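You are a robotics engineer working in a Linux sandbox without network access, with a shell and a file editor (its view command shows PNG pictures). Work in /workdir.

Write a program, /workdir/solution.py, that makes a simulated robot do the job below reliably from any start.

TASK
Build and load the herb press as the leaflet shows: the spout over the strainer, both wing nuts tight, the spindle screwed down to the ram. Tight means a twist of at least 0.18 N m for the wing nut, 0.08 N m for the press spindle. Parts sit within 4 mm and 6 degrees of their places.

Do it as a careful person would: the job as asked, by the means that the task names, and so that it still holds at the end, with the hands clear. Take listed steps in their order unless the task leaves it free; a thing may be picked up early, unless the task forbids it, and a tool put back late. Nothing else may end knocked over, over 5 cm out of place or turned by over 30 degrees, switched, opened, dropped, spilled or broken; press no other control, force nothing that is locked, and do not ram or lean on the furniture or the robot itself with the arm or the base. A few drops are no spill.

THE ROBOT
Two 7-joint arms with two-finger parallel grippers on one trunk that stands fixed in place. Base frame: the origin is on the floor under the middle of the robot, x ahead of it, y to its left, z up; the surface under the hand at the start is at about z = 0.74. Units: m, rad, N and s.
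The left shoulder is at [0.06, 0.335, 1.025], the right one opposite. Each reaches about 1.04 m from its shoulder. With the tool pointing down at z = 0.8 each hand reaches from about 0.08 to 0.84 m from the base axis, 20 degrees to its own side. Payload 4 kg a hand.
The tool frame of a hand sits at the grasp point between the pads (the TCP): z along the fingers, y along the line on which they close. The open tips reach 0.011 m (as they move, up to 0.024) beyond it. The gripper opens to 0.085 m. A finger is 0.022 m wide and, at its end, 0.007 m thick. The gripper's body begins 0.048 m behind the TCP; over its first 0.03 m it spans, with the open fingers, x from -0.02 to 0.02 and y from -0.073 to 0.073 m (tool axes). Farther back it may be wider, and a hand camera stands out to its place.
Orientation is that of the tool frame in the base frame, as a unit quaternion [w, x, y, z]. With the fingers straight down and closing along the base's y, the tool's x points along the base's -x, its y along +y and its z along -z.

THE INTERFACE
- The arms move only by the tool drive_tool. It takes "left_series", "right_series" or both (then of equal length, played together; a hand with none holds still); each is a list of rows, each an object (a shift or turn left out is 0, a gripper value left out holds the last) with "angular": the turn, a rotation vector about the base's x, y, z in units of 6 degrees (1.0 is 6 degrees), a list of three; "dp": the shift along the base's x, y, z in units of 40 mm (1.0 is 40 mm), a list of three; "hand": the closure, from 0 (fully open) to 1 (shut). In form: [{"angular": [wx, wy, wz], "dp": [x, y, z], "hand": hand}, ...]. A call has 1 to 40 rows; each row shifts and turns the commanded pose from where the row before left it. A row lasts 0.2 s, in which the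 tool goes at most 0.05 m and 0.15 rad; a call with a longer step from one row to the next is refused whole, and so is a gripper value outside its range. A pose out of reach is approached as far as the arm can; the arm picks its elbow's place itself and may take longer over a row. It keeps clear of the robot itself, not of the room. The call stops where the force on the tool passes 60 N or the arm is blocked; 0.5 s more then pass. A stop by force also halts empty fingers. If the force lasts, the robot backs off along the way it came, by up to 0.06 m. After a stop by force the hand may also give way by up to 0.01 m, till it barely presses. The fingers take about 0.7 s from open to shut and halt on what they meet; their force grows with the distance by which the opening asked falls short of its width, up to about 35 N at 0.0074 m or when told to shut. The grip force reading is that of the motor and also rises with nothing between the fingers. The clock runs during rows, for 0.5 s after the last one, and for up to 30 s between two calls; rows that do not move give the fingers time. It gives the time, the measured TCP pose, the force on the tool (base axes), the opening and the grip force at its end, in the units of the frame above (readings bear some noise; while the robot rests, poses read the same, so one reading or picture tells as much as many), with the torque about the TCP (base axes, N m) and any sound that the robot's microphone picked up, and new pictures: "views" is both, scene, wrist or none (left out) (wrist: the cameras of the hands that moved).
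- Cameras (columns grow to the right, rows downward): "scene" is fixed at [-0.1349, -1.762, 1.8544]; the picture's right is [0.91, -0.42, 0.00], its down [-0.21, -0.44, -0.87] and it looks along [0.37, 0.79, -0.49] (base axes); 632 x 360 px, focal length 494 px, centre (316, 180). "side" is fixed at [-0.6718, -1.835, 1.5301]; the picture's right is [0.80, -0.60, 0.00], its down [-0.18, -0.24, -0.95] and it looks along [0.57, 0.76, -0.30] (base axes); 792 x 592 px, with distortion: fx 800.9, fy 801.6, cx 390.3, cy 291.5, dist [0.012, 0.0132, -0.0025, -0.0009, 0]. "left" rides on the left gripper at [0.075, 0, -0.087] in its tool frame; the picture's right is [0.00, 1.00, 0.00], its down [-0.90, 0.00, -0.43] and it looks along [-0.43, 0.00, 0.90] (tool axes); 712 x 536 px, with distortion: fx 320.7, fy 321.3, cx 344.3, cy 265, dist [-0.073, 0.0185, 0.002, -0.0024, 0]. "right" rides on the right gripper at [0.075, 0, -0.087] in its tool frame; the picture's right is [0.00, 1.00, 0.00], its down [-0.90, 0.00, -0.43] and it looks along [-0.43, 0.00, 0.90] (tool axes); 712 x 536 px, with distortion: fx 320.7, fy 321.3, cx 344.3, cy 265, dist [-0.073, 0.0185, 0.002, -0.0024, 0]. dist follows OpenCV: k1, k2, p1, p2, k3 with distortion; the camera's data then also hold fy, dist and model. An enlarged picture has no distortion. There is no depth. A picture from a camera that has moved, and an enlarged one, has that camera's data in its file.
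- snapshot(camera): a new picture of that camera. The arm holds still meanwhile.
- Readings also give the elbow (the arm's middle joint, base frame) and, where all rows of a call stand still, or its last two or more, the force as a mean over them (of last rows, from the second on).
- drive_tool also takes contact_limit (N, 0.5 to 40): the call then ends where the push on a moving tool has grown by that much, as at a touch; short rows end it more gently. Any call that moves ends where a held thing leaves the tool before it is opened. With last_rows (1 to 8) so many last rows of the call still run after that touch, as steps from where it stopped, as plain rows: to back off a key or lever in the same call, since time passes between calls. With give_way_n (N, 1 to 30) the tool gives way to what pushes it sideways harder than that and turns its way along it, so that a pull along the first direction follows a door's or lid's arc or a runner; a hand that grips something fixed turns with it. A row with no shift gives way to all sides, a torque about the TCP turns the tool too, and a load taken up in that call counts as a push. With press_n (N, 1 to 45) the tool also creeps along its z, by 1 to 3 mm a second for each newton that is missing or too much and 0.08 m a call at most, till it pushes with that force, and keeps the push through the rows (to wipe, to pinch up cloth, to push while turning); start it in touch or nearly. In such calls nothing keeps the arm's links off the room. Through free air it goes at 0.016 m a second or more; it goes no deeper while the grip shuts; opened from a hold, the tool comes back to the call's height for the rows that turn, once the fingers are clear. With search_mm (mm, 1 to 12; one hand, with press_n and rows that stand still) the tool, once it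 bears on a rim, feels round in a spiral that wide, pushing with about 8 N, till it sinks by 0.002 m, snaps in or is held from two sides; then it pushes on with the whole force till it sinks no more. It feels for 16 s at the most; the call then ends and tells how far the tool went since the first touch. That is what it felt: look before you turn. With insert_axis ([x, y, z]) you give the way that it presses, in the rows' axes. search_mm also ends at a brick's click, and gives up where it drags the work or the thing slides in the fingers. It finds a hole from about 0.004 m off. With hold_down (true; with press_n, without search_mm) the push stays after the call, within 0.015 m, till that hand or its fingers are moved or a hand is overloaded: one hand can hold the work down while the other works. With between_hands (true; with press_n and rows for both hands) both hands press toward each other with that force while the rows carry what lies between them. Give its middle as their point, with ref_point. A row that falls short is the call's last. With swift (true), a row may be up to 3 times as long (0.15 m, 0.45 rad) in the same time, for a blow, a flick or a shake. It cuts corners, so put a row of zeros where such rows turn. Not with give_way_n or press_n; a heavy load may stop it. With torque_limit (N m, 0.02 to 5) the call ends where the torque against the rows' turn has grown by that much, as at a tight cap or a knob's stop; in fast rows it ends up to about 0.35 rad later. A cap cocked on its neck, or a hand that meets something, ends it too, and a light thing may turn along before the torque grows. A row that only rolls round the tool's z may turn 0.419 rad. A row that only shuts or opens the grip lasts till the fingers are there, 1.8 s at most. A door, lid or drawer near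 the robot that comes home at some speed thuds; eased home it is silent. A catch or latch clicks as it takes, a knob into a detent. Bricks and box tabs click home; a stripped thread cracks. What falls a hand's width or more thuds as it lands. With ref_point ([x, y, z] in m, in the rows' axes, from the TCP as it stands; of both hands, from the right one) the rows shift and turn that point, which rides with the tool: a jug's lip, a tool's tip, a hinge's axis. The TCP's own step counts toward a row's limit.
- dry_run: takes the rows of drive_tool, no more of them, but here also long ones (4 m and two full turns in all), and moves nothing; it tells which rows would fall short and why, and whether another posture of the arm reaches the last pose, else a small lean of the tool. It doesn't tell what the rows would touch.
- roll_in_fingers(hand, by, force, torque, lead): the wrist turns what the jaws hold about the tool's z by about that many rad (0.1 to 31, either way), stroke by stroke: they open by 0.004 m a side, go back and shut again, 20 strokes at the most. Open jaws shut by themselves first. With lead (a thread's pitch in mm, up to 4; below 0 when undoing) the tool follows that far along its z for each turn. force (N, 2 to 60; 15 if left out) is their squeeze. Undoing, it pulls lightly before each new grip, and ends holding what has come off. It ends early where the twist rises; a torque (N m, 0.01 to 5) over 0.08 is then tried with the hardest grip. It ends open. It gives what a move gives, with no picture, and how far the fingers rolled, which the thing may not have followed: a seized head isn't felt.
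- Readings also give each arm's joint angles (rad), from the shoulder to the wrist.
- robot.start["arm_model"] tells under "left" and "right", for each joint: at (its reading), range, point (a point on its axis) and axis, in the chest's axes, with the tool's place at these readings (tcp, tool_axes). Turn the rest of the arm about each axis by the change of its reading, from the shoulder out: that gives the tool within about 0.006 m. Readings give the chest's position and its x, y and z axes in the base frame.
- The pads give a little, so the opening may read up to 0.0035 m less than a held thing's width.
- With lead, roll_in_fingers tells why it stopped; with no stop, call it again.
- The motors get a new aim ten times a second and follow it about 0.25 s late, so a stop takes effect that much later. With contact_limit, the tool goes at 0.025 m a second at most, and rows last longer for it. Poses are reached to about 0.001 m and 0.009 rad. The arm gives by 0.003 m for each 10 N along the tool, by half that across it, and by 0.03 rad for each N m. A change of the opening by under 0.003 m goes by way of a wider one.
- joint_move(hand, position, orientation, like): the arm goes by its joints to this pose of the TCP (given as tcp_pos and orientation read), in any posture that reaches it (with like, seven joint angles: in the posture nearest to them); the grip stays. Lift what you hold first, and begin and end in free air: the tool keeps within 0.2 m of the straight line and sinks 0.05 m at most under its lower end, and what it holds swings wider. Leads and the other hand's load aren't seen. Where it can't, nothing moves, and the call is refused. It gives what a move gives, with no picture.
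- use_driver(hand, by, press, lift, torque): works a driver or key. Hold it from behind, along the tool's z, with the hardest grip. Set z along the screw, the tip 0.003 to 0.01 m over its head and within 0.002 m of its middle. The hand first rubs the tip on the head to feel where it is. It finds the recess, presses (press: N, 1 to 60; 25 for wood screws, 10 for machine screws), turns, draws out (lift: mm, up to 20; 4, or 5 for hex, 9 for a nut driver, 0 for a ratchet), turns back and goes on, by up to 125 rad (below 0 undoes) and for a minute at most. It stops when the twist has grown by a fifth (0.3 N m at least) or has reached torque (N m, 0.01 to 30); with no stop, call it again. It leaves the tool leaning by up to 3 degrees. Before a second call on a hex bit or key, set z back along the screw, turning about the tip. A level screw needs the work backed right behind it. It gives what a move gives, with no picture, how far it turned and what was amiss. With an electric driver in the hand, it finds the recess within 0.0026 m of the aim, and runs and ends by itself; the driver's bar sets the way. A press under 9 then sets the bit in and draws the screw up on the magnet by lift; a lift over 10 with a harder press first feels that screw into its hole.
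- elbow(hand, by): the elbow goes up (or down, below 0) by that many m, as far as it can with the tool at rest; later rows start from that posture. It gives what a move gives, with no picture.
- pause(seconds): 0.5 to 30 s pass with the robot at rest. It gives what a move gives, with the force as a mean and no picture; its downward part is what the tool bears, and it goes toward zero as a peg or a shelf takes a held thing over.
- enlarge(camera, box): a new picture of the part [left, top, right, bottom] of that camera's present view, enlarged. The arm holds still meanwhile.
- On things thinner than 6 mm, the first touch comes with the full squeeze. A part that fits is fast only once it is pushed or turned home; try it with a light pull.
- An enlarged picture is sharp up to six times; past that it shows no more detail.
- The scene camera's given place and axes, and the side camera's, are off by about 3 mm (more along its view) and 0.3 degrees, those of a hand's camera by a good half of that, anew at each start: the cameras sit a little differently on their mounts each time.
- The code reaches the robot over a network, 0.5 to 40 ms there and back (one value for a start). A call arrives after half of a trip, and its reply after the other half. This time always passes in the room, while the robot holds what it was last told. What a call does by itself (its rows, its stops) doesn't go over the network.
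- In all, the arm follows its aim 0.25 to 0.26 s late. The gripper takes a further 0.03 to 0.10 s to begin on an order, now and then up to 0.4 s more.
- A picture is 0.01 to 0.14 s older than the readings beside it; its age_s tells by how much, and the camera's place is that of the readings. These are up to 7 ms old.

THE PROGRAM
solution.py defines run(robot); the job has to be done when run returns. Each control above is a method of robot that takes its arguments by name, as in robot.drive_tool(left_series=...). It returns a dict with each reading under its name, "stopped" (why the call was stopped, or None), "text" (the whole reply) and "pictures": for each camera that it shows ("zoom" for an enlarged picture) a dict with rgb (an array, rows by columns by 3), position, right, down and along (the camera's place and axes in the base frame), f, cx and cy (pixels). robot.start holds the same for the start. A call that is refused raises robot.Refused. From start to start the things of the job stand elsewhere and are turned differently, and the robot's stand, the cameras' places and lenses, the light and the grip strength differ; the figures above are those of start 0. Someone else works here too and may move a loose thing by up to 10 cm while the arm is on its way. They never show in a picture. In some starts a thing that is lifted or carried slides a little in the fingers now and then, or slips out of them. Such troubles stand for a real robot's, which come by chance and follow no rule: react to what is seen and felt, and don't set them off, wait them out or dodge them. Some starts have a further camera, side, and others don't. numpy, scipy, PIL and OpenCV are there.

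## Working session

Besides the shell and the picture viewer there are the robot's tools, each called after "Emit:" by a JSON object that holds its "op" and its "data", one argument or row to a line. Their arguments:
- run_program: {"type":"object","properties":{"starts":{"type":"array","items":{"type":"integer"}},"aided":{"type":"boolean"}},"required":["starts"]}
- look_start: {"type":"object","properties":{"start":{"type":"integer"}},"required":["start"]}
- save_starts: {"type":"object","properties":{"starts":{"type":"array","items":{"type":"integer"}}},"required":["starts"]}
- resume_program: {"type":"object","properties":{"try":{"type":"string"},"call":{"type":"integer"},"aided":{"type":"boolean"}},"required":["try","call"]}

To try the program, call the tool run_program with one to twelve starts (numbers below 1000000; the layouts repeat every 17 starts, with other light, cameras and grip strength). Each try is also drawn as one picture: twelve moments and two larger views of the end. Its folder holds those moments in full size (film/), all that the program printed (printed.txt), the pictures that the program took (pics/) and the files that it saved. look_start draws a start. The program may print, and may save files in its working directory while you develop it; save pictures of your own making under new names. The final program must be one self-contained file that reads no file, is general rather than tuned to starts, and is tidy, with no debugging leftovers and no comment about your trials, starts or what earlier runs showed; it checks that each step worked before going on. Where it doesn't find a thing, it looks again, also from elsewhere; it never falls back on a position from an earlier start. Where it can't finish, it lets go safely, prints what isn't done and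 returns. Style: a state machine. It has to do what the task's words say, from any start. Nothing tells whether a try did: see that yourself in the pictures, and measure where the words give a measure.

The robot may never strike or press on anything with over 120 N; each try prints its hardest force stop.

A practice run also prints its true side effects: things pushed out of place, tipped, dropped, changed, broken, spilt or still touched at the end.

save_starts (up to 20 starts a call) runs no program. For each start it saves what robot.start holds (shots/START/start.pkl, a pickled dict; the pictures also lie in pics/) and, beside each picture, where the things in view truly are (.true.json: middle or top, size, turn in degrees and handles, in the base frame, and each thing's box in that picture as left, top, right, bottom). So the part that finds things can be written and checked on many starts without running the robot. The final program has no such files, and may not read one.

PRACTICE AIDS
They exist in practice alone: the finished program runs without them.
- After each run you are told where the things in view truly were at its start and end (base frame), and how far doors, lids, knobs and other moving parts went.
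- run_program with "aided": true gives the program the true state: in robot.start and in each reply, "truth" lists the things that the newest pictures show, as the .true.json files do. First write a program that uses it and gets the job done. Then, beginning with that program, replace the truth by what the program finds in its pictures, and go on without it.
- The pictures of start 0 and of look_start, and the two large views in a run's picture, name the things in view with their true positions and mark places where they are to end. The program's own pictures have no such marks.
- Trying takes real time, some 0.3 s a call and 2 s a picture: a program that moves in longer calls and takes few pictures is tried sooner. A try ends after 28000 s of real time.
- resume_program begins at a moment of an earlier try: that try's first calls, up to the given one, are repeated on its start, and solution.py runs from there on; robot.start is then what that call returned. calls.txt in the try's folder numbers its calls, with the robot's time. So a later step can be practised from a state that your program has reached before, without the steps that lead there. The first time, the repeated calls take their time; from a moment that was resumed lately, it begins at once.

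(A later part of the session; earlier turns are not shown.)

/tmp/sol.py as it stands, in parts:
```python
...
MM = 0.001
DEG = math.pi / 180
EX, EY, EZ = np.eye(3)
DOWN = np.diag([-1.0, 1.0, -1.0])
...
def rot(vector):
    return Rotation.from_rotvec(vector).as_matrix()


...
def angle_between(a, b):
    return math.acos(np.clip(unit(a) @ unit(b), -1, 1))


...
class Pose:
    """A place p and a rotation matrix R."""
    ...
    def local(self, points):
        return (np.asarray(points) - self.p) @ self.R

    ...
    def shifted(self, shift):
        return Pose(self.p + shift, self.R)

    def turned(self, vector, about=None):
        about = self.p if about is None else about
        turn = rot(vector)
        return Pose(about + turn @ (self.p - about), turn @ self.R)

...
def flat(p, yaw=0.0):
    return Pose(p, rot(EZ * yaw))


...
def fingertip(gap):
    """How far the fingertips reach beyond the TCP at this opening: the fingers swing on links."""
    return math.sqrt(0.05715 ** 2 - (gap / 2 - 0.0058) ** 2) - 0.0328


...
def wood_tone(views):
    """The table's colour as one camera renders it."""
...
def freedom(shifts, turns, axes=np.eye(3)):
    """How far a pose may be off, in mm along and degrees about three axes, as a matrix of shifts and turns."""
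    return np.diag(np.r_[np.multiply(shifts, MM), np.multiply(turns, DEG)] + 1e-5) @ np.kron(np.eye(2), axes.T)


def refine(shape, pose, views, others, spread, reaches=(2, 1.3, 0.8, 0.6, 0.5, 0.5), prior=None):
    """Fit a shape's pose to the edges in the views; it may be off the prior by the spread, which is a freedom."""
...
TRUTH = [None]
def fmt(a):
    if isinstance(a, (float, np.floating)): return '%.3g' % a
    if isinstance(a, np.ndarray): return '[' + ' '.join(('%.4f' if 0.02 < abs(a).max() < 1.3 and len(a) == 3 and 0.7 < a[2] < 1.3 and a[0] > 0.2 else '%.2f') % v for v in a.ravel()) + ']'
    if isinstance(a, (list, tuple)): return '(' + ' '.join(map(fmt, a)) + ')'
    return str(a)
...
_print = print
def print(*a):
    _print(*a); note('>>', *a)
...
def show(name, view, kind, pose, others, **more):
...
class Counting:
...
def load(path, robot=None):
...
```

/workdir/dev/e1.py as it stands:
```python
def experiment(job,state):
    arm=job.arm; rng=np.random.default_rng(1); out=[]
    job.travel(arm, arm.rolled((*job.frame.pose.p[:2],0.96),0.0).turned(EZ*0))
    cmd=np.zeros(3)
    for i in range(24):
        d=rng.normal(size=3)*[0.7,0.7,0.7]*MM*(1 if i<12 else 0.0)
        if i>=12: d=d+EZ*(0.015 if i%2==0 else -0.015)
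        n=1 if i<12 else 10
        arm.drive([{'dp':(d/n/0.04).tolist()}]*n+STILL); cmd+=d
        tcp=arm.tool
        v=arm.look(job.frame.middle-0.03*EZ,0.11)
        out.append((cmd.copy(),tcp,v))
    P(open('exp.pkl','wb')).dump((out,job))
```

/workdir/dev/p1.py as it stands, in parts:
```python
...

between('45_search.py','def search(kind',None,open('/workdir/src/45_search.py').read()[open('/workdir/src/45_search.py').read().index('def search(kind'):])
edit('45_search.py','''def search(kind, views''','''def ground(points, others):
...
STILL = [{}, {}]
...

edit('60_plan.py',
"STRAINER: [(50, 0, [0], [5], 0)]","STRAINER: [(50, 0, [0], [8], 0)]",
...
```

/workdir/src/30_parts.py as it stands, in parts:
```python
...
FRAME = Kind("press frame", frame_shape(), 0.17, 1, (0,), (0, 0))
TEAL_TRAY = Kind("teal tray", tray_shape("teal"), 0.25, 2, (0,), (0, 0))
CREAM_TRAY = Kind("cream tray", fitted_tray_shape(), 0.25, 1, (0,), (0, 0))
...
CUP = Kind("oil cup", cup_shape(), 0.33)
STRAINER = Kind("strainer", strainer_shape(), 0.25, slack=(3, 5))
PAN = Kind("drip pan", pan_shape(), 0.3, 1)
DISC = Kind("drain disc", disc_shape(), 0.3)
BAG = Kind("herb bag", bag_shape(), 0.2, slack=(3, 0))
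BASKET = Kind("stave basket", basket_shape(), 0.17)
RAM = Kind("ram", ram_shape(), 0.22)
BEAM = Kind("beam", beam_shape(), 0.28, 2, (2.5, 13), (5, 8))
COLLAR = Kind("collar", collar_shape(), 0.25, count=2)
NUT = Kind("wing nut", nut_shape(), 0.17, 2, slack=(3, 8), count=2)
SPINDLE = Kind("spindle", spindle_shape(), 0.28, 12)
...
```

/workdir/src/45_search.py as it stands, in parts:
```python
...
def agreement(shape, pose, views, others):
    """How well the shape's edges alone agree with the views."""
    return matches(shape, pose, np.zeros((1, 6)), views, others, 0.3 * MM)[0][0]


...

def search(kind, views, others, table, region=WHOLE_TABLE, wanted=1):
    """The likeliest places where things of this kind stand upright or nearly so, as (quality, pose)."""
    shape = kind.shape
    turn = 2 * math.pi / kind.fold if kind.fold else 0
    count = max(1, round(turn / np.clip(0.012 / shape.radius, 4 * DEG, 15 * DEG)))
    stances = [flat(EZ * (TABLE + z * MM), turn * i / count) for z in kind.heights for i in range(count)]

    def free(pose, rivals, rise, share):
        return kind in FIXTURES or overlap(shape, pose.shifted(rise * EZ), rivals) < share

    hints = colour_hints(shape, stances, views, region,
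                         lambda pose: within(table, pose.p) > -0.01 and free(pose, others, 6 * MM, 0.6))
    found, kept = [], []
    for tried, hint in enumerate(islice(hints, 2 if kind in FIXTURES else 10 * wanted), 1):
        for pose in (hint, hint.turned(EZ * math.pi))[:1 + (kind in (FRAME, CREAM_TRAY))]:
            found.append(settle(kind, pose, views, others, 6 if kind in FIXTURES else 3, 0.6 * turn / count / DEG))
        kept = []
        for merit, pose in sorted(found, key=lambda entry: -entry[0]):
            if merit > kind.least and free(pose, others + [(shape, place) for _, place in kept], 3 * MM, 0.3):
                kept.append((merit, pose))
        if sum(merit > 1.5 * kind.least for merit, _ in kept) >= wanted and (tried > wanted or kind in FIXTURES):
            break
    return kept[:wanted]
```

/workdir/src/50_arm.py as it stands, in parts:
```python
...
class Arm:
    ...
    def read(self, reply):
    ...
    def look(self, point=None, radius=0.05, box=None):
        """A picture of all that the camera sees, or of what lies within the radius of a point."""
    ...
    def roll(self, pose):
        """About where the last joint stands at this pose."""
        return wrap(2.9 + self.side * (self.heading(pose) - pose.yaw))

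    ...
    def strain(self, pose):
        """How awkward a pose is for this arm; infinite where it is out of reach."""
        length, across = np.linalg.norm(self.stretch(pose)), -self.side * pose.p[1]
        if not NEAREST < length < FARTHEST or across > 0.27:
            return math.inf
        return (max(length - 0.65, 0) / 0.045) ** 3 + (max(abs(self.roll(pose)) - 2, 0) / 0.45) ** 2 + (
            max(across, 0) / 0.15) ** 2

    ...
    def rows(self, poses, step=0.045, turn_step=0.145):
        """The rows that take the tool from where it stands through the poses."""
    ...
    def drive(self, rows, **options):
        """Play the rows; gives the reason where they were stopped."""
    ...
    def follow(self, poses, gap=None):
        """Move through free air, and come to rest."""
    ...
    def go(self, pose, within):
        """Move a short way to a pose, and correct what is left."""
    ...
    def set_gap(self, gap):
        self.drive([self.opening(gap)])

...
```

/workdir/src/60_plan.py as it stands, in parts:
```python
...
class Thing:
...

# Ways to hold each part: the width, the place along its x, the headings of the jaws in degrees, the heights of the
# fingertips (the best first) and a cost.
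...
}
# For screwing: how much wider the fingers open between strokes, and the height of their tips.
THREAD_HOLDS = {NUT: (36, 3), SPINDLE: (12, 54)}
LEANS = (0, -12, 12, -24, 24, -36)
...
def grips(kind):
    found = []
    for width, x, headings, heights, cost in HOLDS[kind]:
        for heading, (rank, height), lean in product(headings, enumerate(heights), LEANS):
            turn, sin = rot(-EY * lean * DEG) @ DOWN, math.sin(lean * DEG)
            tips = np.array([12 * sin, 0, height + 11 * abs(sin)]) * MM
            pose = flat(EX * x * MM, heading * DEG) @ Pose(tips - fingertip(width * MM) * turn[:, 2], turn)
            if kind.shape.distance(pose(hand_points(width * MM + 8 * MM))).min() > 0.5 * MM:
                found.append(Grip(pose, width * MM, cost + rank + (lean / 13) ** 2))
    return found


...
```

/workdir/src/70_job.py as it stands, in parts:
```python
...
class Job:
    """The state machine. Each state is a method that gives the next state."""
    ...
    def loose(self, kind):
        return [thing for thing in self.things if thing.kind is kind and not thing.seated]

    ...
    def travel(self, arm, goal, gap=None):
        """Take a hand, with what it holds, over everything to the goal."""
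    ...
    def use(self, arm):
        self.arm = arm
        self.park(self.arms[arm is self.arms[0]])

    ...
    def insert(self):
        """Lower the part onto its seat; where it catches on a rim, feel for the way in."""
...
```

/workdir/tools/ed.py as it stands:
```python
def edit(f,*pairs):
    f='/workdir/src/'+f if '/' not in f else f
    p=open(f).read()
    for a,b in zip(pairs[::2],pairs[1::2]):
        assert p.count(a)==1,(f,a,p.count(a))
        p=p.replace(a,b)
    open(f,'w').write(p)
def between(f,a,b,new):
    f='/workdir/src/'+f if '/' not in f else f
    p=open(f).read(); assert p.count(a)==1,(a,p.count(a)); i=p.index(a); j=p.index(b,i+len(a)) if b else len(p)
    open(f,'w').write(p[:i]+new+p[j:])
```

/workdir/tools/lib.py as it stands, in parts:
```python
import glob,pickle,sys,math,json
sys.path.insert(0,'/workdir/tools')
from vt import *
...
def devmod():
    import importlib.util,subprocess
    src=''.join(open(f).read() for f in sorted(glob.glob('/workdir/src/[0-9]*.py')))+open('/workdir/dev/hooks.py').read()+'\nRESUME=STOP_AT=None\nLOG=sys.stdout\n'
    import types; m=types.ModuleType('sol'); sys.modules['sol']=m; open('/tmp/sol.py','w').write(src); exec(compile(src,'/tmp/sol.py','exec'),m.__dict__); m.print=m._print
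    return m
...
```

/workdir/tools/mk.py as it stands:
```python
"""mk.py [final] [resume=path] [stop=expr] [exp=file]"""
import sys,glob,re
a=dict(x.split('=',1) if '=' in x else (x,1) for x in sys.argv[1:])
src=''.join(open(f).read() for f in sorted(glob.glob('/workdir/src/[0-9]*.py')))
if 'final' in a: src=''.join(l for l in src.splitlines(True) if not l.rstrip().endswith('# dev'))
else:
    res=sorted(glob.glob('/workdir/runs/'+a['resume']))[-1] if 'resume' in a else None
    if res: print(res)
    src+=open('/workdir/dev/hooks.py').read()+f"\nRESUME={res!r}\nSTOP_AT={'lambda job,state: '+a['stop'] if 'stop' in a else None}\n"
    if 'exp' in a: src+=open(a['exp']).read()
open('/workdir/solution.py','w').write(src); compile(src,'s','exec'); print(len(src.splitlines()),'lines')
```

View /workdir/view/sheet.png

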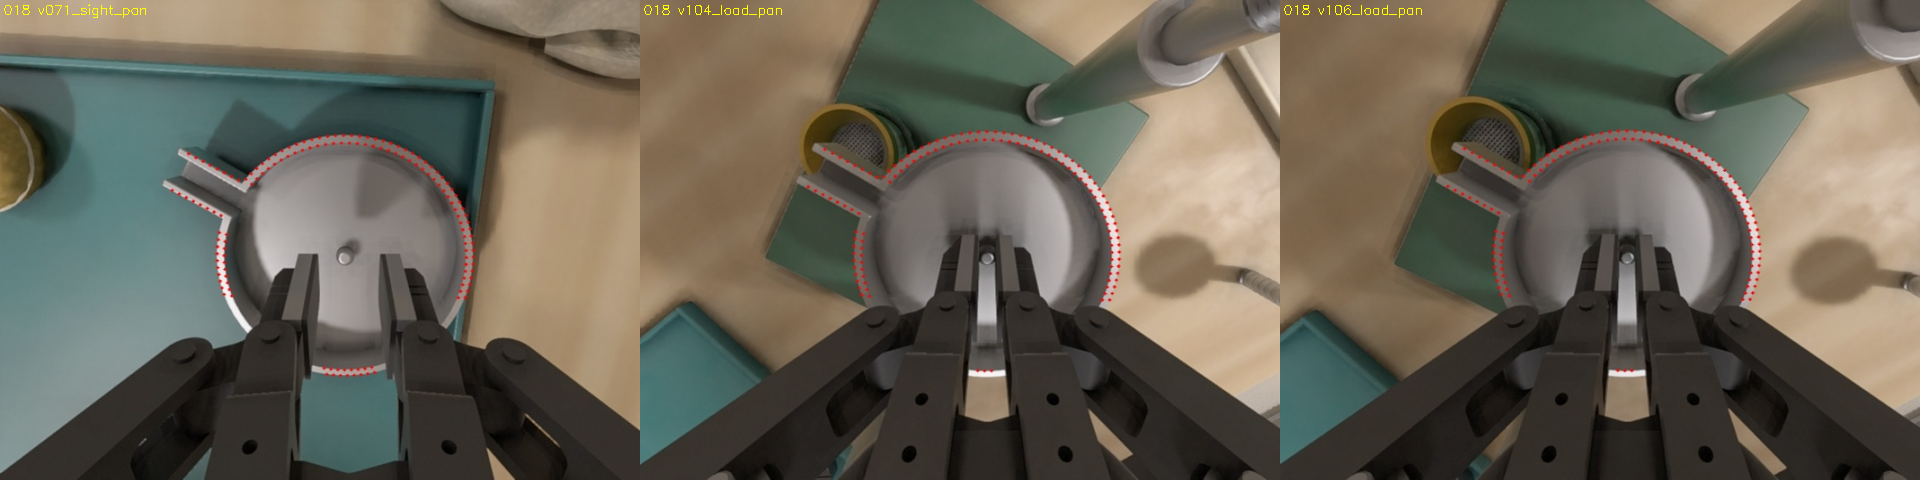

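```bash
cd /workdir && grep -n -i "rim\|pan" dev/e1.py dev/p1.py | cut -c1-200 | head -20
cat > dev/pan_test.py <<'E'

NAMES = {'press frame':FRAME,'press ram':RAM,'press beam':BEAM,'brass collar':COLLAR,'wing nut':NUT,'press spindle':SPINDLE,'stave basket':BASKET,'oil cup':CUP,'brass strainer':STRAINER,'drip pan':PAN,'drain disc':DISC,'herb bag':BAG,'teal parts tray':TEAL_TRAY,'cream parts tray':CREAM_TRAY}
def tp(t):
    k = NAMES[t['name']]; pose = flat([*t['centre'][:2], t['foot_top_z'][0]], t['yaw'] * DEG)
    return pose.shifted(pose.R[:, 1] * .013) if k is PAN else pose
def true_job(raw):
    robot = Counting(raw); job = Job(robot)
    TRUTH[0] = raw.start['truth'] if isinstance(raw.start['truth'], list) else raw.start['truth']['things']
    job.things = [Thing(NAMES[t['name']], tp(t)) for t in TRUTH[0] if t['name'] in NAMES]
    job.frame = [t for t in job.things if t.kind is FRAME][0]
    views = [a.look() for a in job.arms]
    for a, v in zip(job.arms, views): a.wood = wood_tone([v])
    job.table = np.array([[0.3,-0.6],[1.05,-0.6],[1.05,0.6],[0.3,0.6]])
    return job
def tr(name): return [t for t in TRUTH[0] if t['name'] == name][0]
def run(raw):
    job = true_job(raw); pan = job.loose(PAN)[0]; job.thing = pan
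    arm = job.arms[0] if pan.pose.p[1] > 0 else job.arms[1]; job.use(arm)
    for name, r, tips, lean, gap in (('rim', 50.6, 10.5, 0, 0), ('rim', 50.6, 10.5, 12, 0), ('rim', 50.6, 14, 0, 0), ('rim', 50.6, 10.5, -24, 0), ('peg', 0, 9.3, 0, 0), ('peg', 0, 11.3, 0, 0), ('peg', 0, 9.3, 12, 0), ('peg', 0, 10.3, 12, 3.5)):
        pan.pose = tp(tr('drip pan')); opts = []
        for h in (0, 180):
            turn, sin = rot(-EY * lean * DEG) @ DOWN, math.sin(lean * DEG)
            tp_ = np.array([12 * sin * (r == 0), r * (1 if h == 0 else -1), tips + 11 * abs(sin)]) * MM
            opts.append(pan.pose @ flat((0, 0, 0), h * DEG) @ Pose(tp_ - fingertip(0.004) * turn[:, 2], turn))
        tool = min(opts, key=arm.strain)
        job.travel(arm, tool.shifted(0.03 * EZ), 0.02); arm.go(tool.shifted(0.02 * EZ), 0.6 * MM)
        arm.drive(arm.rows([tool], 3.5 * MM), contact_limit=4); z0 = arm.tool.p[2]
        arm.set_gap(gap * MM); t0 = tr('drip pan'); ref = arm.tool.local(t0['centre'])
        _print(name, tips, lean, gap, 'z', fmt((z0 - tool.p[2]) / MM), 'rose', fmt((arm.tool.p[2] - z0) / MM), 'gap', fmt(arm.gap / MM), 'F', fmt(arm.force), 'tilt', t0['tilt'], end=' | ')
        st = arm.drive(arm.rows([tool.shifted(0.04 * EZ)]) + STILL * 2); t = tr('drip pan')
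        _print('up', st, 'gap', fmt(arm.gap / MM), 'off', fmt((arm.tool.local(t['centre']) - ref) / MM), 'tilt', t['tilt'], 'yaw', t['yaw'] - t0['yaw'], 'F', fmt(arm.force), 'M', fmt(arm.moment))
        if name == 'rim': show('rim', arm.look(np.array(t['centre']), 0.08), PAN, tp(t), [])
        arm.drive(arm.rows([tool], 5 * MM), contact_limit=4); arm.set_gap(0.016); arm.follow([tool.shifted(0.04 * EZ)])
E
python tools/mk.py exp=dev/pan_test.py
```

```text
dev/e1.py:1:def experiment(job,state):
dev/p1.py:6:        """A rounded upper rim, which shows an edge on its far side only."""
dev/p1.py:121:"PAN: [(7.4, 0, range(0, 360, 15), [10.3], 0)]","PAN: [(7.4, 0, range(15, 180, 15), [10.3], 0), (7.4, 0, range(180, 375, 15), [10.3], 3)]",
1916 lines
```

Emit:
{"op": "run_program", "data": {
  "starts": [20],
  "aided": true
}}

```text
start 20: the program ran to its end; ended at 116 s after 73 calls; force stops 0; side effects: none; picture: runs/019_start20/film.png
truly, at the start (base frame, m): press frame middle [0.638, -0.112, 0.833], turned 112.0 degrees; oil cup middle [0.441, 0.214, 0.76], turned 131.0 degrees; brass strainer middle [0.416, 0.036, 0.749], turned 149.0 degrees; drip pan middle [0.625, 0.273, 0.757], turned -118.0 degrees; drain disc middle [0.521, 0.145, 0.75], turned -81.0 degrees; herb bag middle [0.481, 0.303, 0.757], turned 35.0 degrees; stave basket middle [0.733, -0.383, 0.767], turned 6.0 degrees; press ram middle [0.635, -0.381, 0.766], turned -119.0 degrees; press beam middle [0.514, -0.603, 0.757], turned -42.0 degrees; brass collar middle [0.387, -0.149, 0.744], turned 75.0 degrees; brass collar middle [0.456, -0.073, 0.744], turned 9.0 degrees; wing nut middle [0.394, -0.46, 0.756], turned -3.0 degrees; wing nut middle [0.47, -0.352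, 0.755], turned 92.0 degrees; press spindle middle [0.444, -0.248, 0.779], turned -133.0 degrees; cream parts tray middle [0.522, -0.433, 0.76], turned -88.0 degrees; teal parts tray middle [0.544, 0.224, 0.746], turned -90.0 degrees
truly, at the end (base frame, m): press frame middle [0.638, -0.112, 0.833], turned 112.0 degrees; oil cup middle [0.441, 0.214, 0.76], turned 131.0 degrees; brass strainer middle [0.416, 0.036, 0.749], turned 149.0 degrees; drip pan middle [0.624, 0.265, 0.757], turned -114.0 degrees; drain disc middle [0.521, 0.145, 0.75], turned -81.0 degrees; herb bag middle [0.481, 0.303, 0.757], turned 35.0 degrees; stave basket middle [0.733, -0.383, 0.767], turned 6.0 degrees; press ram middle [0.635, -0.381, 0.766], turned -119.0 degrees; press beam middle [0.514, -0.603, 0.757], turned -42.0 degrees; brass collar middle [0.387, -0.149, 0.744], turned 75.0 degrees; brass collar middle [0.456, -0.073, 0.744], turned 9.0 degrees; wing nut middle [0.394, -0.46, 0.756], turned -3.0 degrees; wing nut middle [0.47, -0.352, 0.755], turned 92.0 degrees; press spindle middle [0.444, -0.248, 0.779], turned -133.0 degrees; teal parts tray middle [0.544, 0.224, 0.746], turned -90.0 degrees; cream muslin middle [0.73, 0.404, 0.757]
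rim 10.5 0 0 z -0.224 rose -0.3 gap 4 F [-0.10 -0.60 0.90] tilt 0 | up None gap 4 off [0.76 0.05 0.17] tilt 1 yaw 0.0 F [-0.10 0.70 -1.10] M [-0.04 -0.07 -0.03]
rim 10.5 12 0 z -0.181 rose 0.1 gap 4 F [-0.10 -0.80 -0.90] tilt 1 | up None gap 4 off [-0.94 0.02 0.83] tilt 1 yaw 0.0 F [0.70 -0.50 -1.80] M [-0.06 -0.09 0.01]
rim 14 0 0 z -0.0235 rose 0.4 gap 3.9 F [-0.90 -0.30 -0.30] tilt 0 | up None gap 3.9 off [0.64 0.06 0.66] tilt 1 yaw 0.0 F [0.60 0.10 -1.80] M [-0.03 -0.09 -0.02]
rim 10.5 -24 0 z -0.503 rose 0.9 gap 4.3 F [-0.10 0.00 0.20] tilt 1 | up None gap 4.3 off [0.39 -0.75 -0.09] tilt 2 yaw 0.0 F [0.10 -0.60 -1.60] M [-0.03 -0.07 0.02]
peg 9.3 0 0 z 0.476 rose 0.4 gap 7.8 F [-0.70 -0.50 3.50] tilt 0 | up None gap 7.8 off [0.10 0.29 0.02] tilt 0 yaw 0.0 F [0.80 0.00 -2.10] M [0.04 -0.02 0.02]
peg 11.3 0 0 z -1.52 rose 0.3 gap 7.8 F [1.00 0.20 3.10] tilt 0 | up None gap 7.8 off [-0.25 -0.09 0.19] tilt 0 yaw 1.0 F [-0.30 0.10 -1.90] M [0.01 0.00 -0.01]
peg 9.3 12 0 z 0.819 rose 0 gap 7.8 F [0.40 0.10 -0.30] tilt 0 | up None gap 7.8 off [0.06 0.08 0.35] tilt 1 yaw 0.0 F [-0.40 -0.80 -1.70] M [0.01 -0.02 -0.01]
peg 10.3 12 3.5 z -0.581 rose 0.2 gap 7.8 F [-0.70 0.50 2.50] tilt 0 | up None gap 7.8 off [-0.13 -0.13 0.30] tilt 1 yaw 0.0 F [0.70 -0.50 -2.00] M [0.02 0.00 0.03]
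```

```bash
cd /workdir && python - <<'E'
s=open('dev/pan_test.py').read(); head=s[:s.index('def run(raw):')]
open('dev/true_job.py','w').write(head)
open('dev/collar_test.py','w').write(head+'''
def run(raw):
    job = true_job(raw); th = job.loose(COLLAR)[0]; job.thing = th
    arm = job.arms[0] if th.pose.p[1] > 0 else job.arms[1]; job.use(arm)
    def me(): return min([t for t in TRUTH[0] if t['name'] == 'brass collar'], key=lambda t: np.linalg.norm(np.subtract(t['centre'][:2], th.pose.p[:2])))
    for rel, tips, sq in [(a, 1.3, 10) for a in (0, 5, 10, 15, 20, 25)] + [(a, 3, 10) for a in (0, 8, 15, 22)] + [(a, 3, 4) for a in (0, 8, 15, 22)]:
        th.pose = tp(me())
        opts = [th.pose @ flat((0, 0, 0), (rel + k) * DEG) @ Pose(EZ * (tips * MM + fingertip(0.023)), DOWN) for k in (0, 90, 180, 270)]
        tool = min(opts, key=lambda t: arm.strain(t) + abs(arm.roll(t)))
        job.travel(arm, tool.shifted(0.02 * EZ), 0.037)
        arm.drive(arm.rows([tool], 6 * MM) + STILL); z0 = arm.tool.p[2]; y0 = me()['yaw']
        arm.set_gap((23 - sq) * MM); t0 = me(); ref = arm.tool.local(t0['centre'])
        _print(rel, tips, sq, 'tips %.1f' % (tips + (z0 - tool.p[2]) / MM), 'rose %.1f' % ((arm.tool.p[2] - z0) / MM), 'gap', fmt(arm.gap / MM), 'Fz', arm.force[2], 'grip', arm.reply[arm.hand + '_gripper_force'], 'turned', t0['yaw'] - y0, end=' | ')
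        st = arm.drive(arm.rows([tool.shifted(0.04 * EZ), tool.shifted([0.04, 0, 0.04]), tool.shifted(0.02 * EZ)]) + STILL * 4); t = me()
        _print('up', st, 'gap', fmt(arm.gap / MM), 'off', fmt((arm.tool.local(t['centre']) - ref) / MM), 'tilt', t['tilt'], 'yaw', t['yaw'] - t0['yaw'])
        arm.drive(arm.rows([tool], 5 * MM), contact_limit=4); arm.set_gap(0.034); arm.follow([tool.shifted(0.02 * EZ)])
''')
E
python tools/mk.py exp=dev/collar_test.py
```

```text
1914 lines
```

Emit:
{"op": "run_program", "data": {
  "starts": [20],
  "aided": true
}}

```text
start 20: the program ran to its end; ended at 182 s after 101 calls; force stops 0; side effects: none; picture: runs/020_start20/film.png
truly, at the start (base frame, m): press frame middle [0.638, -0.112, 0.833], turned 112.0 degrees; oil cup middle [0.441, 0.214, 0.76], turned 131.0 degrees; brass strainer middle [0.416, 0.036, 0.749], turned 149.0 degrees; drip pan middle [0.625, 0.273, 0.757], turned -118.0 degrees; drain disc middle [0.521, 0.145, 0.75], turned -81.0 degrees; herb bag middle [0.481, 0.303, 0.757], turned 35.0 degrees; stave basket middle [0.733, -0.383, 0.767], turned 6.0 degrees; press ram middle [0.635, -0.381, 0.766], turned -119.0 degrees; press beam middle [0.514, -0.603, 0.757], turned -42.0 degrees; brass collar middle [0.387, -0.149, 0.744], turned 75.0 degrees; brass collar middle [0.456, -0.073, 0.744], turned 9.0 degrees; wing nut middle [0.394, -0.46, 0.756], turned -3.0 degrees; wing nut middle [0.47, -0.352, 0.755], turned 92.0 degrees; press spindle middle [0.444, -0.248, 0.779], turned -133.0 degrees; cream parts tray middle [0.522, -0.433, 0.76], turned -88.0 degrees; teal parts tray middle [0.544, 0.224, 0.746], turned -90.0 degrees
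truly, at the end (base frame, m): press frame middle [0.638, -0.112, 0.833], turned 112.0 degrees; oil cup middle [0.441, 0.214, 0.76], turned 131.0 degrees; brass strainer middle [0.416, 0.036, 0.749], turned 149.0 degrees; drip pan middle [0.625, 0.273, 0.757], turned -118.0 degrees; drain disc middle [0.521, 0.145, 0.75], turned -81.0 degrees; herb bag middle [0.481, 0.303, 0.757], turned 35.0 degrees; stave basket middle [0.733, -0.383, 0.767], turned 6.0 degrees; press ram middle [0.635, -0.381, 0.766], turned -119.0 degrees; press beam middle [0.514, -0.603, 0.757], turned -42.0 degrees; brass collar middle [0.437, -0.12, 0.744], turned 74.0 degrees; brass collar middle [0.456, -0.073, 0.744], turned 9.0 degrees; wing nut middle [0.394, -0.46, 0.756], turned -3.0 degrees; wing nut middle [0.47, -0.352, 0.755], turned 92.0 degrees; press spindle middle [0.444, -0.248, 0.779], turned -133.0 degrees; cream parts tray middle [0.522, -0.433, 0.76], turned -88.0 degrees; teal parts tray middle [0.544, 0.224, 0.746], turned -90.0 degrees
0 1.3 10 tips 1.2 rose 0.2 gap 22 Fz 0.8 grip 29.2 turned 0.0 | up None gap 22 off [-0.45 0.64 0.80] tilt 0 yaw 0.0
5 1.3 10 tips 6.3 rose 2.4 gap 13.1 Fz 16.3 grip 0.1 turned 0.0 | up None gap 13 off [4.63 -1.81 4.98] tilt 0 yaw 0.0
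10 1.3 10 tips 1.2 rose 0.0 gap 22.8 Fz 0.2 grip 29.9 turned 1.0 | up None gap 22.8 off [-0.49 0.41 0.40] tilt 1 yaw 0.0
15 1.3 10 tips 1.0 rose 0.1 gap 22.7 Fz -0.7 grip 29.9 turned 0.0 | up None gap 22.7 off [0.53 0.31 0.11] tilt 1 yaw 0.0
20 1.3 10 tips 0.9 rose 0.1 gap 22.6 Fz 0.7 grip 29.4 turned 0.0 | up None gap 22.6 off [0.10 0.22 0.80] tilt 0 yaw 0.0
25 1.3 10 tips 0.7 rose 0.1 gap 22.4 Fz 0.7 grip 28.4 turned -1.0 | up None gap 22.4 off [-0.22 0.02 0.20] tilt 1 yaw 0.0
0 3 10 tips 3.4 rose 0.1 gap 21.9 Fz 0.2 grip 29.0 turned 0.0 | up None gap 21.9 off [-0.51 0.37 0.30] tilt 0 yaw 0.0
8 3 10 tips 2.4 rose 0.2 gap 22.6 Fz 0.5 grip 27.0 turned 0.0 | up None gap 22.6 off [-0.66 -0.21 -0.00] tilt 1 yaw 0.0
15 3 10 tips 2.5 rose 0.2 gap 22.8 Fz 0.2 grip 29.6 turned 0.0 | up None gap 22.8 off [-0.10 -0.21 0.40] tilt 0 yaw 0.0
22 3 10 tips 2.5 rose 0.3 gap 22.6 Fz -0.3 grip 28.0 turned -1.0 | up None gap 22.6 off [-0.04 -0.24 0.70] tilt 0 yaw 0.0
0 3 4 tips 4.7 rose 0.0 gap 21.8 Fz 0.3 grip 13.0 turned 0.0 | up None gap 21.8 off [-0.41 0.05 -0.00] tilt 0 yaw 0.0
8 3 4 tips 1.9 rose 0.2 gap 22.9 Fz 0.0 grip 15.8 turned 0.0 | up None gap 22.9 off [-0.22 0.21 0.80] tilt 1 yaw 0.0
15 3 4 tips 3.6 rose 0.0 gap 22.7 Fz -0.1 grip 15.6 turned 0.0 | up None gap 22.7 off [0.52 -0.83 -0.01] tilt 0 yaw 0.0
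22 3 4 tips 3.4 rose 0.2 gap 23.1 Fz 2.7 grip 15.6 turned 0.0 | up None gap 23.1 off [-0.46 0.40 0.99] tilt 1 yaw 0.0
```

```bash
cd /workdir && python - <<'E'
import sys; sys.path.insert(0,'tools')
from ed import *
between('60_plan.py','# Ways to hold each part','# For screwing','''# Ways to hold each part: the width, the headings of the jaws in degrees, the places of their middle at heading 0, the
# heights of the fingertips (the best first) and a cost.
CENTRE = [(0, 0)]
HOLDS = {
    CUP: [(46, [0], CENTRE, [12], 0)],
    STRAINER: [(50, [0], CENTRE, [8], 0)],
    PAN: [(4, range(0, 360, 30), [(0, 50.3), (0, -50.3)], [11.5], 0)],
    DISC: [(50.4, [0], CENTRE, [1.5, 4], 0)],
    BAG: [(48, [0], CENTRE, [5], 0)],
    BASKET: [(58.5, [0], CENTRE, [32], 0)],
    RAM: [(23.7, [0], CENTRE, [22], 0)],
    BEAM: [(37.6, [0], CENTRE, [2, 7], 0), (21.4, [0], [(33, 0), (-33, 0)], [2, 7], 2),
           (21.4, [0], [(48, 0), (-48, 0)], [2, 7], 3)],
    COLLAR: [(23, [0], CENTRE, [1.3, 3.5], 0)],
    NUT: [(19, [0], CENTRE, [1.3, 4], 0), (19, [-22, 22], CENTRE, [1.3, 4], 1.5)],
    SPINDLE: [(51.5, [0, 15], CENTRE, [52, 42], 0)],
}
''')
edit('60_plan.py','''    for width, x, headings, heights, cost in HOLDS[kind]:
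        for heading, (rank, height), lean in product(headings, enumerate(heights), LEANS):''','''    for width, headings, places, heights, cost in HOLDS[kind]:
        for heading, (x, y), (rank, height), lean in product(headings, places, enumerate(heights), LEANS):''',
'''np.array([12 * sin, 0, height + 11 * abs(sin)]) * MM
            pose = flat(EX * x * MM, heading * DEG) @''','''np.array([x + 12 * sin, y, height + 11 * abs(sin)]) * MM
            pose = flat((0, 0, 0), heading * DEG) @''')
E
cat > dev/t23.py <<'E'
import sys; sys.path.insert(0,'/workdir/tools')
from lib import *
S=devmod(); MM=1e-3; from sol import *
fs=sorted(glob.glob('/workdir/runs/'+sys.argv[1]+'/v*load*.pkl'))[::2]
def old(kind,expected,view,others):
    shape=kind.shape; lean, twist = bool(kind.slack[1]), bool(kind.fold)
    return refine(shape, expected, [view], others, freedom((1, 0.5, 0.7), (0.5 * lean, 1 * lean, 2 * twist), view.tool.R))
M={'old':old,'new':S.fit_held}
cases={'none':(0,0,0),'x1':(1,0,0),'z2':(0,2,0),'z4':(0,4,0),'z7':(0,7,0),'t5':(0,2,5),'t-5':(0,2,-5),'t12':(0,3,12),'x4':(4,0,0)}
res={}
for f in fs:
    d=S.load(f); v=d['view']; k=d['kind']; oth=[(a.shape,q) for a,q in d['others']]; true=d['pose']
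    for c,(x,z,t) in cases.items():
        if k is BAG and t: continue
        e=true.turned(v.tool.R[:,1]*t*DEG,v.tool([0,0,.012])).shifted(EZ*z*MM+v.tool.R[:,0]*x*MM)
        for m,fn in M.items():
            p=fn(k,e,v,oth); res.setdefault((k.name,m),{}).setdefault(c,[]).append((np.linalg.norm((p.p-true.p)[:2])/MM,angle_between(p.axis,true.axis)/DEG))
print(' '*18+''.join('%-10s'%c for c in cases))
for (n,m),r in sorted(res.items(),key=lambda e:e[0][::-1]):
    print('%-13s%-4s'%(n,m),''.join('%3.1f/%-6.0f'%tuple(np.max(r[c],0)) if c in r else ' '*10 for c in cases))
E
python - <<'E'
import sys; sys.path.insert(0,'/workdir/tools')
from ed import *
edit('45_search.py','''def search(kind, views''','''def fit_held(kind, expected, view, others):
    """Fit a thing that is between the fingers. It may have slid down in them, and swung about the line between them."""
    shape, tool, lean, twist = kind.shape, view.tool, bool(kind.slack[1]), bool(kind.fold)
    firm = freedom((0.6, 0.5, 1.2), (0.5 * lean, 1.2 * lean, 2 * twist), flat(tool.p, tool.yaw).R)

    def trial(slide, tip):
        start = expected.turned(tool.R[:, 1] * tip * DEG, tool(12 * MM * EZ)).shifted(-slide * MM * EZ)
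        pose = refine(shape, start, [view], others, firm, (2, 1.3, 0.8, 0.5))
        strange = 0.02 * abs((pose.p - start.p) @ tool.R[:, 0]) / MM + 0.003 * slide + 0.008 * abs(tip)
        return agreement(shape, pose, [view], others) - strange, pose

    trials = [trial(*move) for move in product((0, 2, 4, 7), (0, -5, 5, -11, 11) if lean else (0,))]
    return max(trials, key=lambda entry: entry[0])[1]


def search(kind, views''')
E
time python dev/t23.py '018*'
```

```text
                  none      x1        z2        z4        z7        t5        t-5       t12       x4        
beam         new  0.0/0     0.7/0     0.0/0     0.0/0     0.0/0     0.1/0     1.2/5     1.8/7     5.1/5     
collar       new  0.1/0     0.6/0     0.1/0     0.1/0     0.1/0     0.1/0     0.2/0     0.8/1     4.3/0     
drain disc   new  0.1/0     0.6/0     0.1/0     0.1/0     0.1/0     0.2/0     0.0/0     0.7/1     4.0/0     
drip pan     new  0.1/0     0.5/1     0.1/0     0.1/0     0.1/0     0.1/0     0.1/0     0.7/1     6.1/11    
herb bag     new  0.1/0     0.9/0     0.1/0     0.1/0     0.1/0                                   3.9/0     
oil cup      new  0.1/0     0.7/0     0.1/0     0.1/0     0.1/0     0.1/0     0.2/0     0.9/1     4.0/11    
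ram          new  0.1/0     0.6/0     0.1/0     0.1/0     0.1/0     0.1/0     0.1/0     0.8/1     0.8/5     
spindle      new  0.1/0     0.9/1     0.1/0     0.1/0     0.1/0     0.2/1     0.3/0     12.6/12    9.3/5     
stave basket new  0.1/0     0.9/0     0.1/0     0.1/0     0.1/0     0.2/0     3.7/5     1.2/1     0.4/5     
strainer     new  0.0/0     0.5/0     0.0/0     0.0/0     0.0/0     0.1/0     0.1/0     0.7/1     4.1/0     
wing nut     new  0.1/0     0.9/0     0.1/0     0.1/0     0.1/0     1.2/5     1.1/5     2.5/12    4.1/0     
beam         old  0.0/0     0.5/0     0.3/0     0.3/0     0.6/0     1.7/5     1.4/5     3.5/12    4.1/0     
collar       old  0.1/0     0.3/0     1.0/0     0.5/0     0.5/0     1.8/5     0.8/5     3.5/12    4.8/0     
drain disc   old  0.1/0     0.4/0     0.7/0     0.4/0     0.2/0     1.1/5     0.9/5     2.1/12    4.1/0     
drip pan     old  0.1/0     0.3/0     0.1/0     0.1/0     0.1/0     2.1/5     2.2/5     5.3/12    3.5/0     
herb bag     old  0.1/0     0.8/0     0.8/0     0.7/0     0.3/0                                   3.8/0     
oil cup      old  0.1/0     0.3/0     0.4/0     0.4/0     0.2/0     1.9/5     2.1/5     4.3/12    3.9/0     
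ram          old  0.1/0     0.2/0     0.6/0     0.5/0     0.2/0     3.3/5     2.6/5     7.5/12    4.0/0     
spindle      old  0.1/0     0.7/0     0.4/1     0.4/0     0.2/0     5.6/5     5.3/5     12.4/12    4.1/0     
stave basket old  0.1/0     0.7/0     0.1/0     0.2/0     0.3/0     3.6/5     3.8/5     8.4/12    3.9/0     
strainer     old  0.0/0     0.2/0     0.5/0     0.1/0     0.1/0     1.5/5     1.3/5     3.7/12    4.0/0     
wing nut     old  0.1/0     0.7/0     0.7/0     0.1/0     0.3/0     1.7/5     0.8/5     2.8/12    4.3/0     
real	2m25.450s
user	2m25.009s
sys	0m0.456s
```

```bash
cd /workdir && for s in 19 20; do grep -v '^      \.' runs/018_start$s/log.txt | grep -E '^(twist|sank|check|searched)|^turns.*stopped|^>> the (w|sp)' | cut -c1-110; done; grep -A60 '## START_THREAD spindle' runs/018_start20/log.txt | cut -c1-200 | sed 's/ q \[.* \(.*\)\]/ j7 \1/' | head -64
```

```text
check 0.609 0.598 [-0.59 0.20 0.30] 0.141 -74.9
check 0.499 0.465 [0.09 -1.13 -0.10] 0.276 -75
check 0.789 0.503 [0.71 -0.13 0.08] 0.158 0.737
check 0.581 0.387 [0.37 -0.45 0.50] 0.0868 105
check 0.621 0.666 [0.73 -0.78 0.26] 0 59.8
check 0.371 0.296 [0.25 -0.37 0.55] 0.362 165
check 0.475 0.368 [0.40 -0.63 0.31] 0.205 165
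check 0.663 0.335 [1.17 -0.03 0.10] 0.204 180
check 0.687 0.58 [0.07 0.60 0.22] 0.351 -0.0217
check 0.699 0.619 [0.55 0.47 0.10] 0.181 -165
sank 1.3 of 0.994
turns 4.94 F [-0.10 0.10 0.30] M -0.09 stopped in row 14 (right hand): the torque grew by the amount asked; th
twist 5.07 0.33 [0.70 0.20 0.60]
twist 5.08 0.41 [0.2000 -0.8000 1.3000]
check 0.496 0.392 [-0.00 0.08 -0.06] 0.171 33.9
>> the wing nut is in place
sank 1.2 of 0.986
turns 4.95 F [0.20 2.10 0.10] M -0.12 stopped in row 17 (left hand): the torque grew by the amount asked; the 
twist 5.08 0.22 [0.10 -0.40 -0.20]
twist 5.08 0.34 [-0.40 0.20 0.50]
twist 5.09 0.39 [0.70 0.40 -0.30]
check 0.509 0.477 [-0.02 0.06 0.07] 0.0722 -72.9
>> the wing nut is in place
sank 3.4 of 3.44
turns 4.97 F [-2.00 0.90 1.10] M -0.16 stopped in row 5 (right hand): the torque grew by the amount asked; the
twist 5 0.59 [0.20 1.00 1.20]
check 0.573 0.418 [0.48 -0.04 0.63] 0.725 43.4
>> the spindle is in place
check 0.69 0.561 [-0.09 0.39 0.47] 0.0845 59.6
check 0.547 0.488 [-0.17 -0.16 0.13] 0.171 0.227
check 0.786 0.567 [1.01 1.33 -0.13] 0.0783 -0.107
searched [-1.76 -1.72 1.15]
check 0.261 0.233 [-0.33 0.02 0.05] 0.233 135
check 0.61 0.591 [0.59 -1.69 0.10] 0 30
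searched [-1.17 -2.83 0.73]
check 0.216 0.192 [0.19 -0.44 -0.02] 0.397 -180
check 0.244 0.205 [-0.56 0.27 0.02] 0.632 180
searched [0.97 -0.26 0.06]
check 0.604 0.467 [1.21 0.21 0.25] 0.297 -0.102
searched [0.54 -0.79 -0.07]
check 0.706 0.651 [1.06 -0.73 0.08] 0.308 14.9
check 0.686 0.618 [1.35 -0.56 0.04] 0.285 15.3
sank 1.8 of 1.04
turns 4.97 F [0.00 -0.10 0.10] M -0.08 stopped in row 15 (right hand): the torque grew by the amount asked; th
twist 5.01 0.37 [0.20 0.30 -0.50]
check 0.502 0.422 [-0.08 0.01 0.03] 0.11 82.4
>> the wing nut is in place
sank 2.2 of 0.98
turns 5.05 F [-1.20 -0.90 -1.20] M -0.04 stopped in row 21 (right hand): the torque grew by the amount asked; 
twist 5.18 0.32 [2.10 -2.30 -1.00]
twist 5.18 0.31 [1.20 -3.50 -0.50]
twist 5.18 0.48 [-0.10 -0.40 -0.30]
check 0.54 0.499 [0.06 -0.00 0.13] 0.201 -2.54
>> the wing nut is in place
sank 3.2 of 3.39
turns 4.98 F [-1.60 0.20 0.00] M -0.15 stopped in row 6 (right hand): the torque grew by the amount asked; the
twist 5.01 0.15 [0.10 1.20 -0.20]
twist 5.01 0.6 [0.70 -1.60 0.50]
check 0.598 0.404 [0.07 -0.01 0.42] 0.197 29.8
>> the spindle is in place
## START_THREAD spindle call 403 real 1415 cpu 116
      . 404 791 r 6 {'contact_limit': 3} [0.6128 -0.1218 0.9847] yaw -23 gap 51.5 F [-1.10 3.00 -0.70] M [-0.05 0.06 0.00] j7 1.86 stopped in row 5 (right hand): the f
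lowered [-0.94 0.54 -0.19]
      . 405 798 r 31 {'press_n': 3, 'insert_axis': [0, 0, -1]} [0.6130 -0.1224 0.9815] yaw 93 gap 51.5 F [0.80 2.30 1.80] M [0.13 -0.09 0.01] j7 -2.03
sank 3.2 of 3.39
      . 406 799 r 7 {'contact_limit': 2.5} [0.6130 -0.1224 0.9815] yaw 93 gap 51.5 F [0.20 0.10 -0.60] M [0.01 0.01 -0.02] j7 -2.04 stopped in row 3 (right hand): the f
## REGRIP spindle call 406 real 1435 cpu 116
      . 407 800 r 1  [0.6125 -0.1226 0.9816] yaw 93 gap 63.4 F [0.30 0.50 -0.30] M [0.01 0.01 0.01] j7 -2.04
      . 408 801 r 3  [0.6128 -0.1227 0.9829] yaw 93 gap 63.4 F [0.20 -0.60 1.20] M [0.03 0.03 0.01] j7 -2.04
      . 409 806 r 13  [0.6139 -0.1231 0.9831] yaw -13 gap 63.4 F [-0.20 0.20 0.40] M [-0.05 0.00 -0.03] j7 2.06
      . 410 807 r 1  [0.6142 -0.1223 0.9834] yaw -13 gap 51.1 F [0.80 2.50 -0.20] M [0.01 -0.01 0.00] j7 2.06
## SCREW spindle call 410 real 1442 cpu 116
      . 411 812 r 14 {'torque_limit': 0.15} [0.6131 -0.1209 0.9798] yaw 91 gap 51.1 F [-4.50 1.10 -0.40] M [0.08 -0.01 0.01] j7 -1.47
      . 412 814 r 11 {'torque_limit': 0.12} [0.6142 -0.1214 0.9791] yaw 38 gap 51.1 F [1.70 3.70 0.20] M [0.00 0.08 0.03] j7 -2.34
turns 1.54 F [1.90 3.50 -0.20] M 0.06 None
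## REGRIP spindle call 412 real 1458 cpu 116
      . 413 815 r 1  [0.6137 -0.1227 0.9791] yaw 38 gap 64.0 F [0.50 0.40 0.10] M [0.01 0.05 -0.01] j7 -2.34
      . 414 820 r 14  [0.6145 -0.1226 0.9785] yaw -50 gap 64.0 F [0.00 0.50 -0.20] M [0.00 0.03 -0.01] j7 1.51
      . 415 821 r 1  [0.6137 -0.1221 0.9786] yaw -51 gap 51.3 F [-1.30 -1.70 0.40] M [0.00 -0.01 -0.02] j7 1.50
## SCREW spindle call 415 real 1465 cpu 116
      . 416 825 r 13 {'torque_limit': 0.15} [0.6134 -0.1215 0.9752] yaw 86 gap 51.3 F [-4.70 -0.10 -1.10] M [0.04 -0.27 0.01] j7 -1.56
      . 417 828 r 10 {'torque_limit': 0.12} [0.6134 -0.1217 0.9748] yaw 37 gap 51.3 F [-4.90 -0.40 0.00] M [-0.05 0.07 0.02] j7 -2.35
turns 2.29 F [-4.90 -0.90 0.20] M 0.03 None
## REGRIP spindle call 417 real 1480 cpu 116
      . 418 829 r 1  [0.6134 -0.1216 0.9749] yaw 37 gap 64.1 F [-0.30 0.80 -0.10] M [0.01 0.00 0.01] j7 -2.36
      . 419 834 r 14  [0.6148 -0.1237 0.9745] yaw -50 gap 64.1 F [-0.30 0.50 0.40] M [0.01 0.00 0.00] j7 1.48
      . 420 836 r 1  [0.6148 -0.1235 0.9745] yaw -50 gap 51.0 F [0.90 0.70 -0.50] M [-0.01 -0.04 -0.01] j7 1.48
## SCREW spindle call 420 real 1489 cpu 116
      . 421 839 r 13 {'torque_limit': 0.15} [0.6133 -0.1200 0.9716] yaw 88 gap 51.0 F [-4.80 2.70 0.50] M [0.23 0.01 0.02] j7 -1.50
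      . 422 842 r 10 {'torque_limit': 0.12} [0.6148 -0.1206 0.9708] yaw 37 gap 51.0 F [1.20 3.00 0.20] M [0.06 -0.07 0.03] j7 -2.35
turns 3.05 F [1.50 2.50 -0.20] M 0.03 None
## REGRIP spindle call 422 real 1502 cpu 116
      . 423 843 r 1  [0.6142 -0.1226 0.9697] yaw 37 gap 63.7 F [-0.10 -0.70 0.10] M [0.00 0.00 -0.02] j7 -2.35
      . 424 844 r 3  [0.6140 -0.1229 0.9708] yaw 37 gap 63.7 F [-0.70 -0.50 -1.00] M [-0.02 0.02 -0.01] j7 -2.35
      . 425 849 r 14  [0.6141 -0.1230 0.9715] yaw -51 gap 63.7 F [0.20 0.00 -0.40] M [0.00 0.01 0.04] j7 1.43
      . 426 850 r 1  [0.6138 -0.1230 0.9716] yaw -51 gap 51.1 F [-1.90 -1.00 -0.20] M [-0.07 0.00 0.00] j7 1.43
## SCREW spindle call 426 real 1508 cpu 116
      . 427 853 r 12 {'torque_limit': 0.15} [0.6133 -0.1207 0.9687] yaw 89 gap 51.1 F [-5.30 -1.30 0.00] M [0.01 0.02 0.01] j7 -1.51
      . 428 856 r 10 {'torque_limit': 0.12} [0.6142 -0.1212 0.9678] yaw 38 gap 51.1 F [1.40 1.80 1.20] M [0.01 0.07 -0.01] j7 -2.34
turns 3.8 F [1.20 1.80 1.60] M -0.05 None
## REGRIP spindle call 428 real 1521 cpu 116
      . 429 857 r 1  [0.6132 -0.1220 0.9666] yaw 38 gap 63.9 F [-0.30 0.30 -0.10] M [-0.03 0.02 -0.01] j7 -2.34
      . 430 862 r 14  [0.6140 -0.1223 0.9673] yaw -50 gap 63.9 F [0.20 0.20 0.70] M [0.00 -0.03 0.03] j7 1.43
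      . 431 863 r 1  [0.6137 -0.1223 0.9673] yaw -50 gap 51.1 F [0.20 -0.90 0.50] M [0.01 0.04 -0.01] j7 1.43
## SCREW spindle call 431 real 1526 cpu 116
      . 432 866 r 12 {'torque_limit': 0.15} [0.6133 -0.1218 0.9643] yaw 90 gap 51.1 F [-2.60 -0.30 -0.30] M [0.08 -0.19 0.03] j7 -1.49
      . 433 869 r 11 {'torque_limit': 0.12} [0.6136 -0.1218 0.9638] yaw 38 gap 51.1 F [-2.80 0.30 0.40] M [-0.11 -0.17 -0.01] j7 -2.33
turns 4.56 F [-3.00 0.10 -0.30] M -0.04 None
## REGRIP spindle call 433 real 1540 cpu 116
      . 434 870 r 1  [0.6137 -0.1227 0.9624] yaw 38 gap 63.9 F [-1.00 0.50 -1.30] M [-0.02 0.02 0.02] j7 -2.33
      . 435 875 r 14  [0.6135 -0.1219 0.9621] yaw -51 gap 63.9 F [0.30 0.10 -0.60] M [0.01 0.01 0.02] j7 1.43
      . 436 876 r 1  [0.6134 -0.1221 0.9623] yaw -51 gap 51.3 F [-1.40 0.40 0.20] M [-0.03 0.04 0.03] j7 1.43
## SCREW spindle call 436 real 1546 cpu 116
      . 437 878 r 8 {'torque_limit': 0.15} [0.6131 -0.1219 0.9608] yaw -174 gap 51.3 F [-1.10 0.30 -0.10] M [0.17 0.11 0.00] j7 0.01
      . 438 880 r 26 {'torque_limit': 0.12} [0.6132 -0.1219 0.9604] yaw 158 gap 51.3 F [-1.30 0.30 -0.60] M [0.05 -0.06 -0.13] j7 -0.44 stopped in row 6 (right hand): t
turns 4.98 F [-1.60 0.20 0.00] M -0.15 stopped in row 6 (right hand): the torque grew by the amount asked; the commanded pose is now the measured one
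## TIGHTEN spindle call 438 real 1555 cpu 116
      . 439 882 r 26 {'torque_limit': 0.2} [0.6131 -0.1219 0.9604] yaw 149 gap 51.1 F [-0.60 1.20 0.30] M [0.00 0.01 -0.16] j7 -0.60 stopped in row 6 (right hand): the 
      . 440 883 r 2  [0.6131 -0.1219 0.9604] yaw 147 gap 51.1 F [0.40 1.30 -0.80] M [-0.01 -0.01 0.17] j7 -0.62
twist 5.01 0.15 [0.10 1.20 -0.20]
      . 441 884 r 2  [0.6131 -0.1219 0.9604] yaw 147 gap 51.1 F [1.00 -1.50 -0.10] M [0.02 0.00 0.62] j7 -0.64
```

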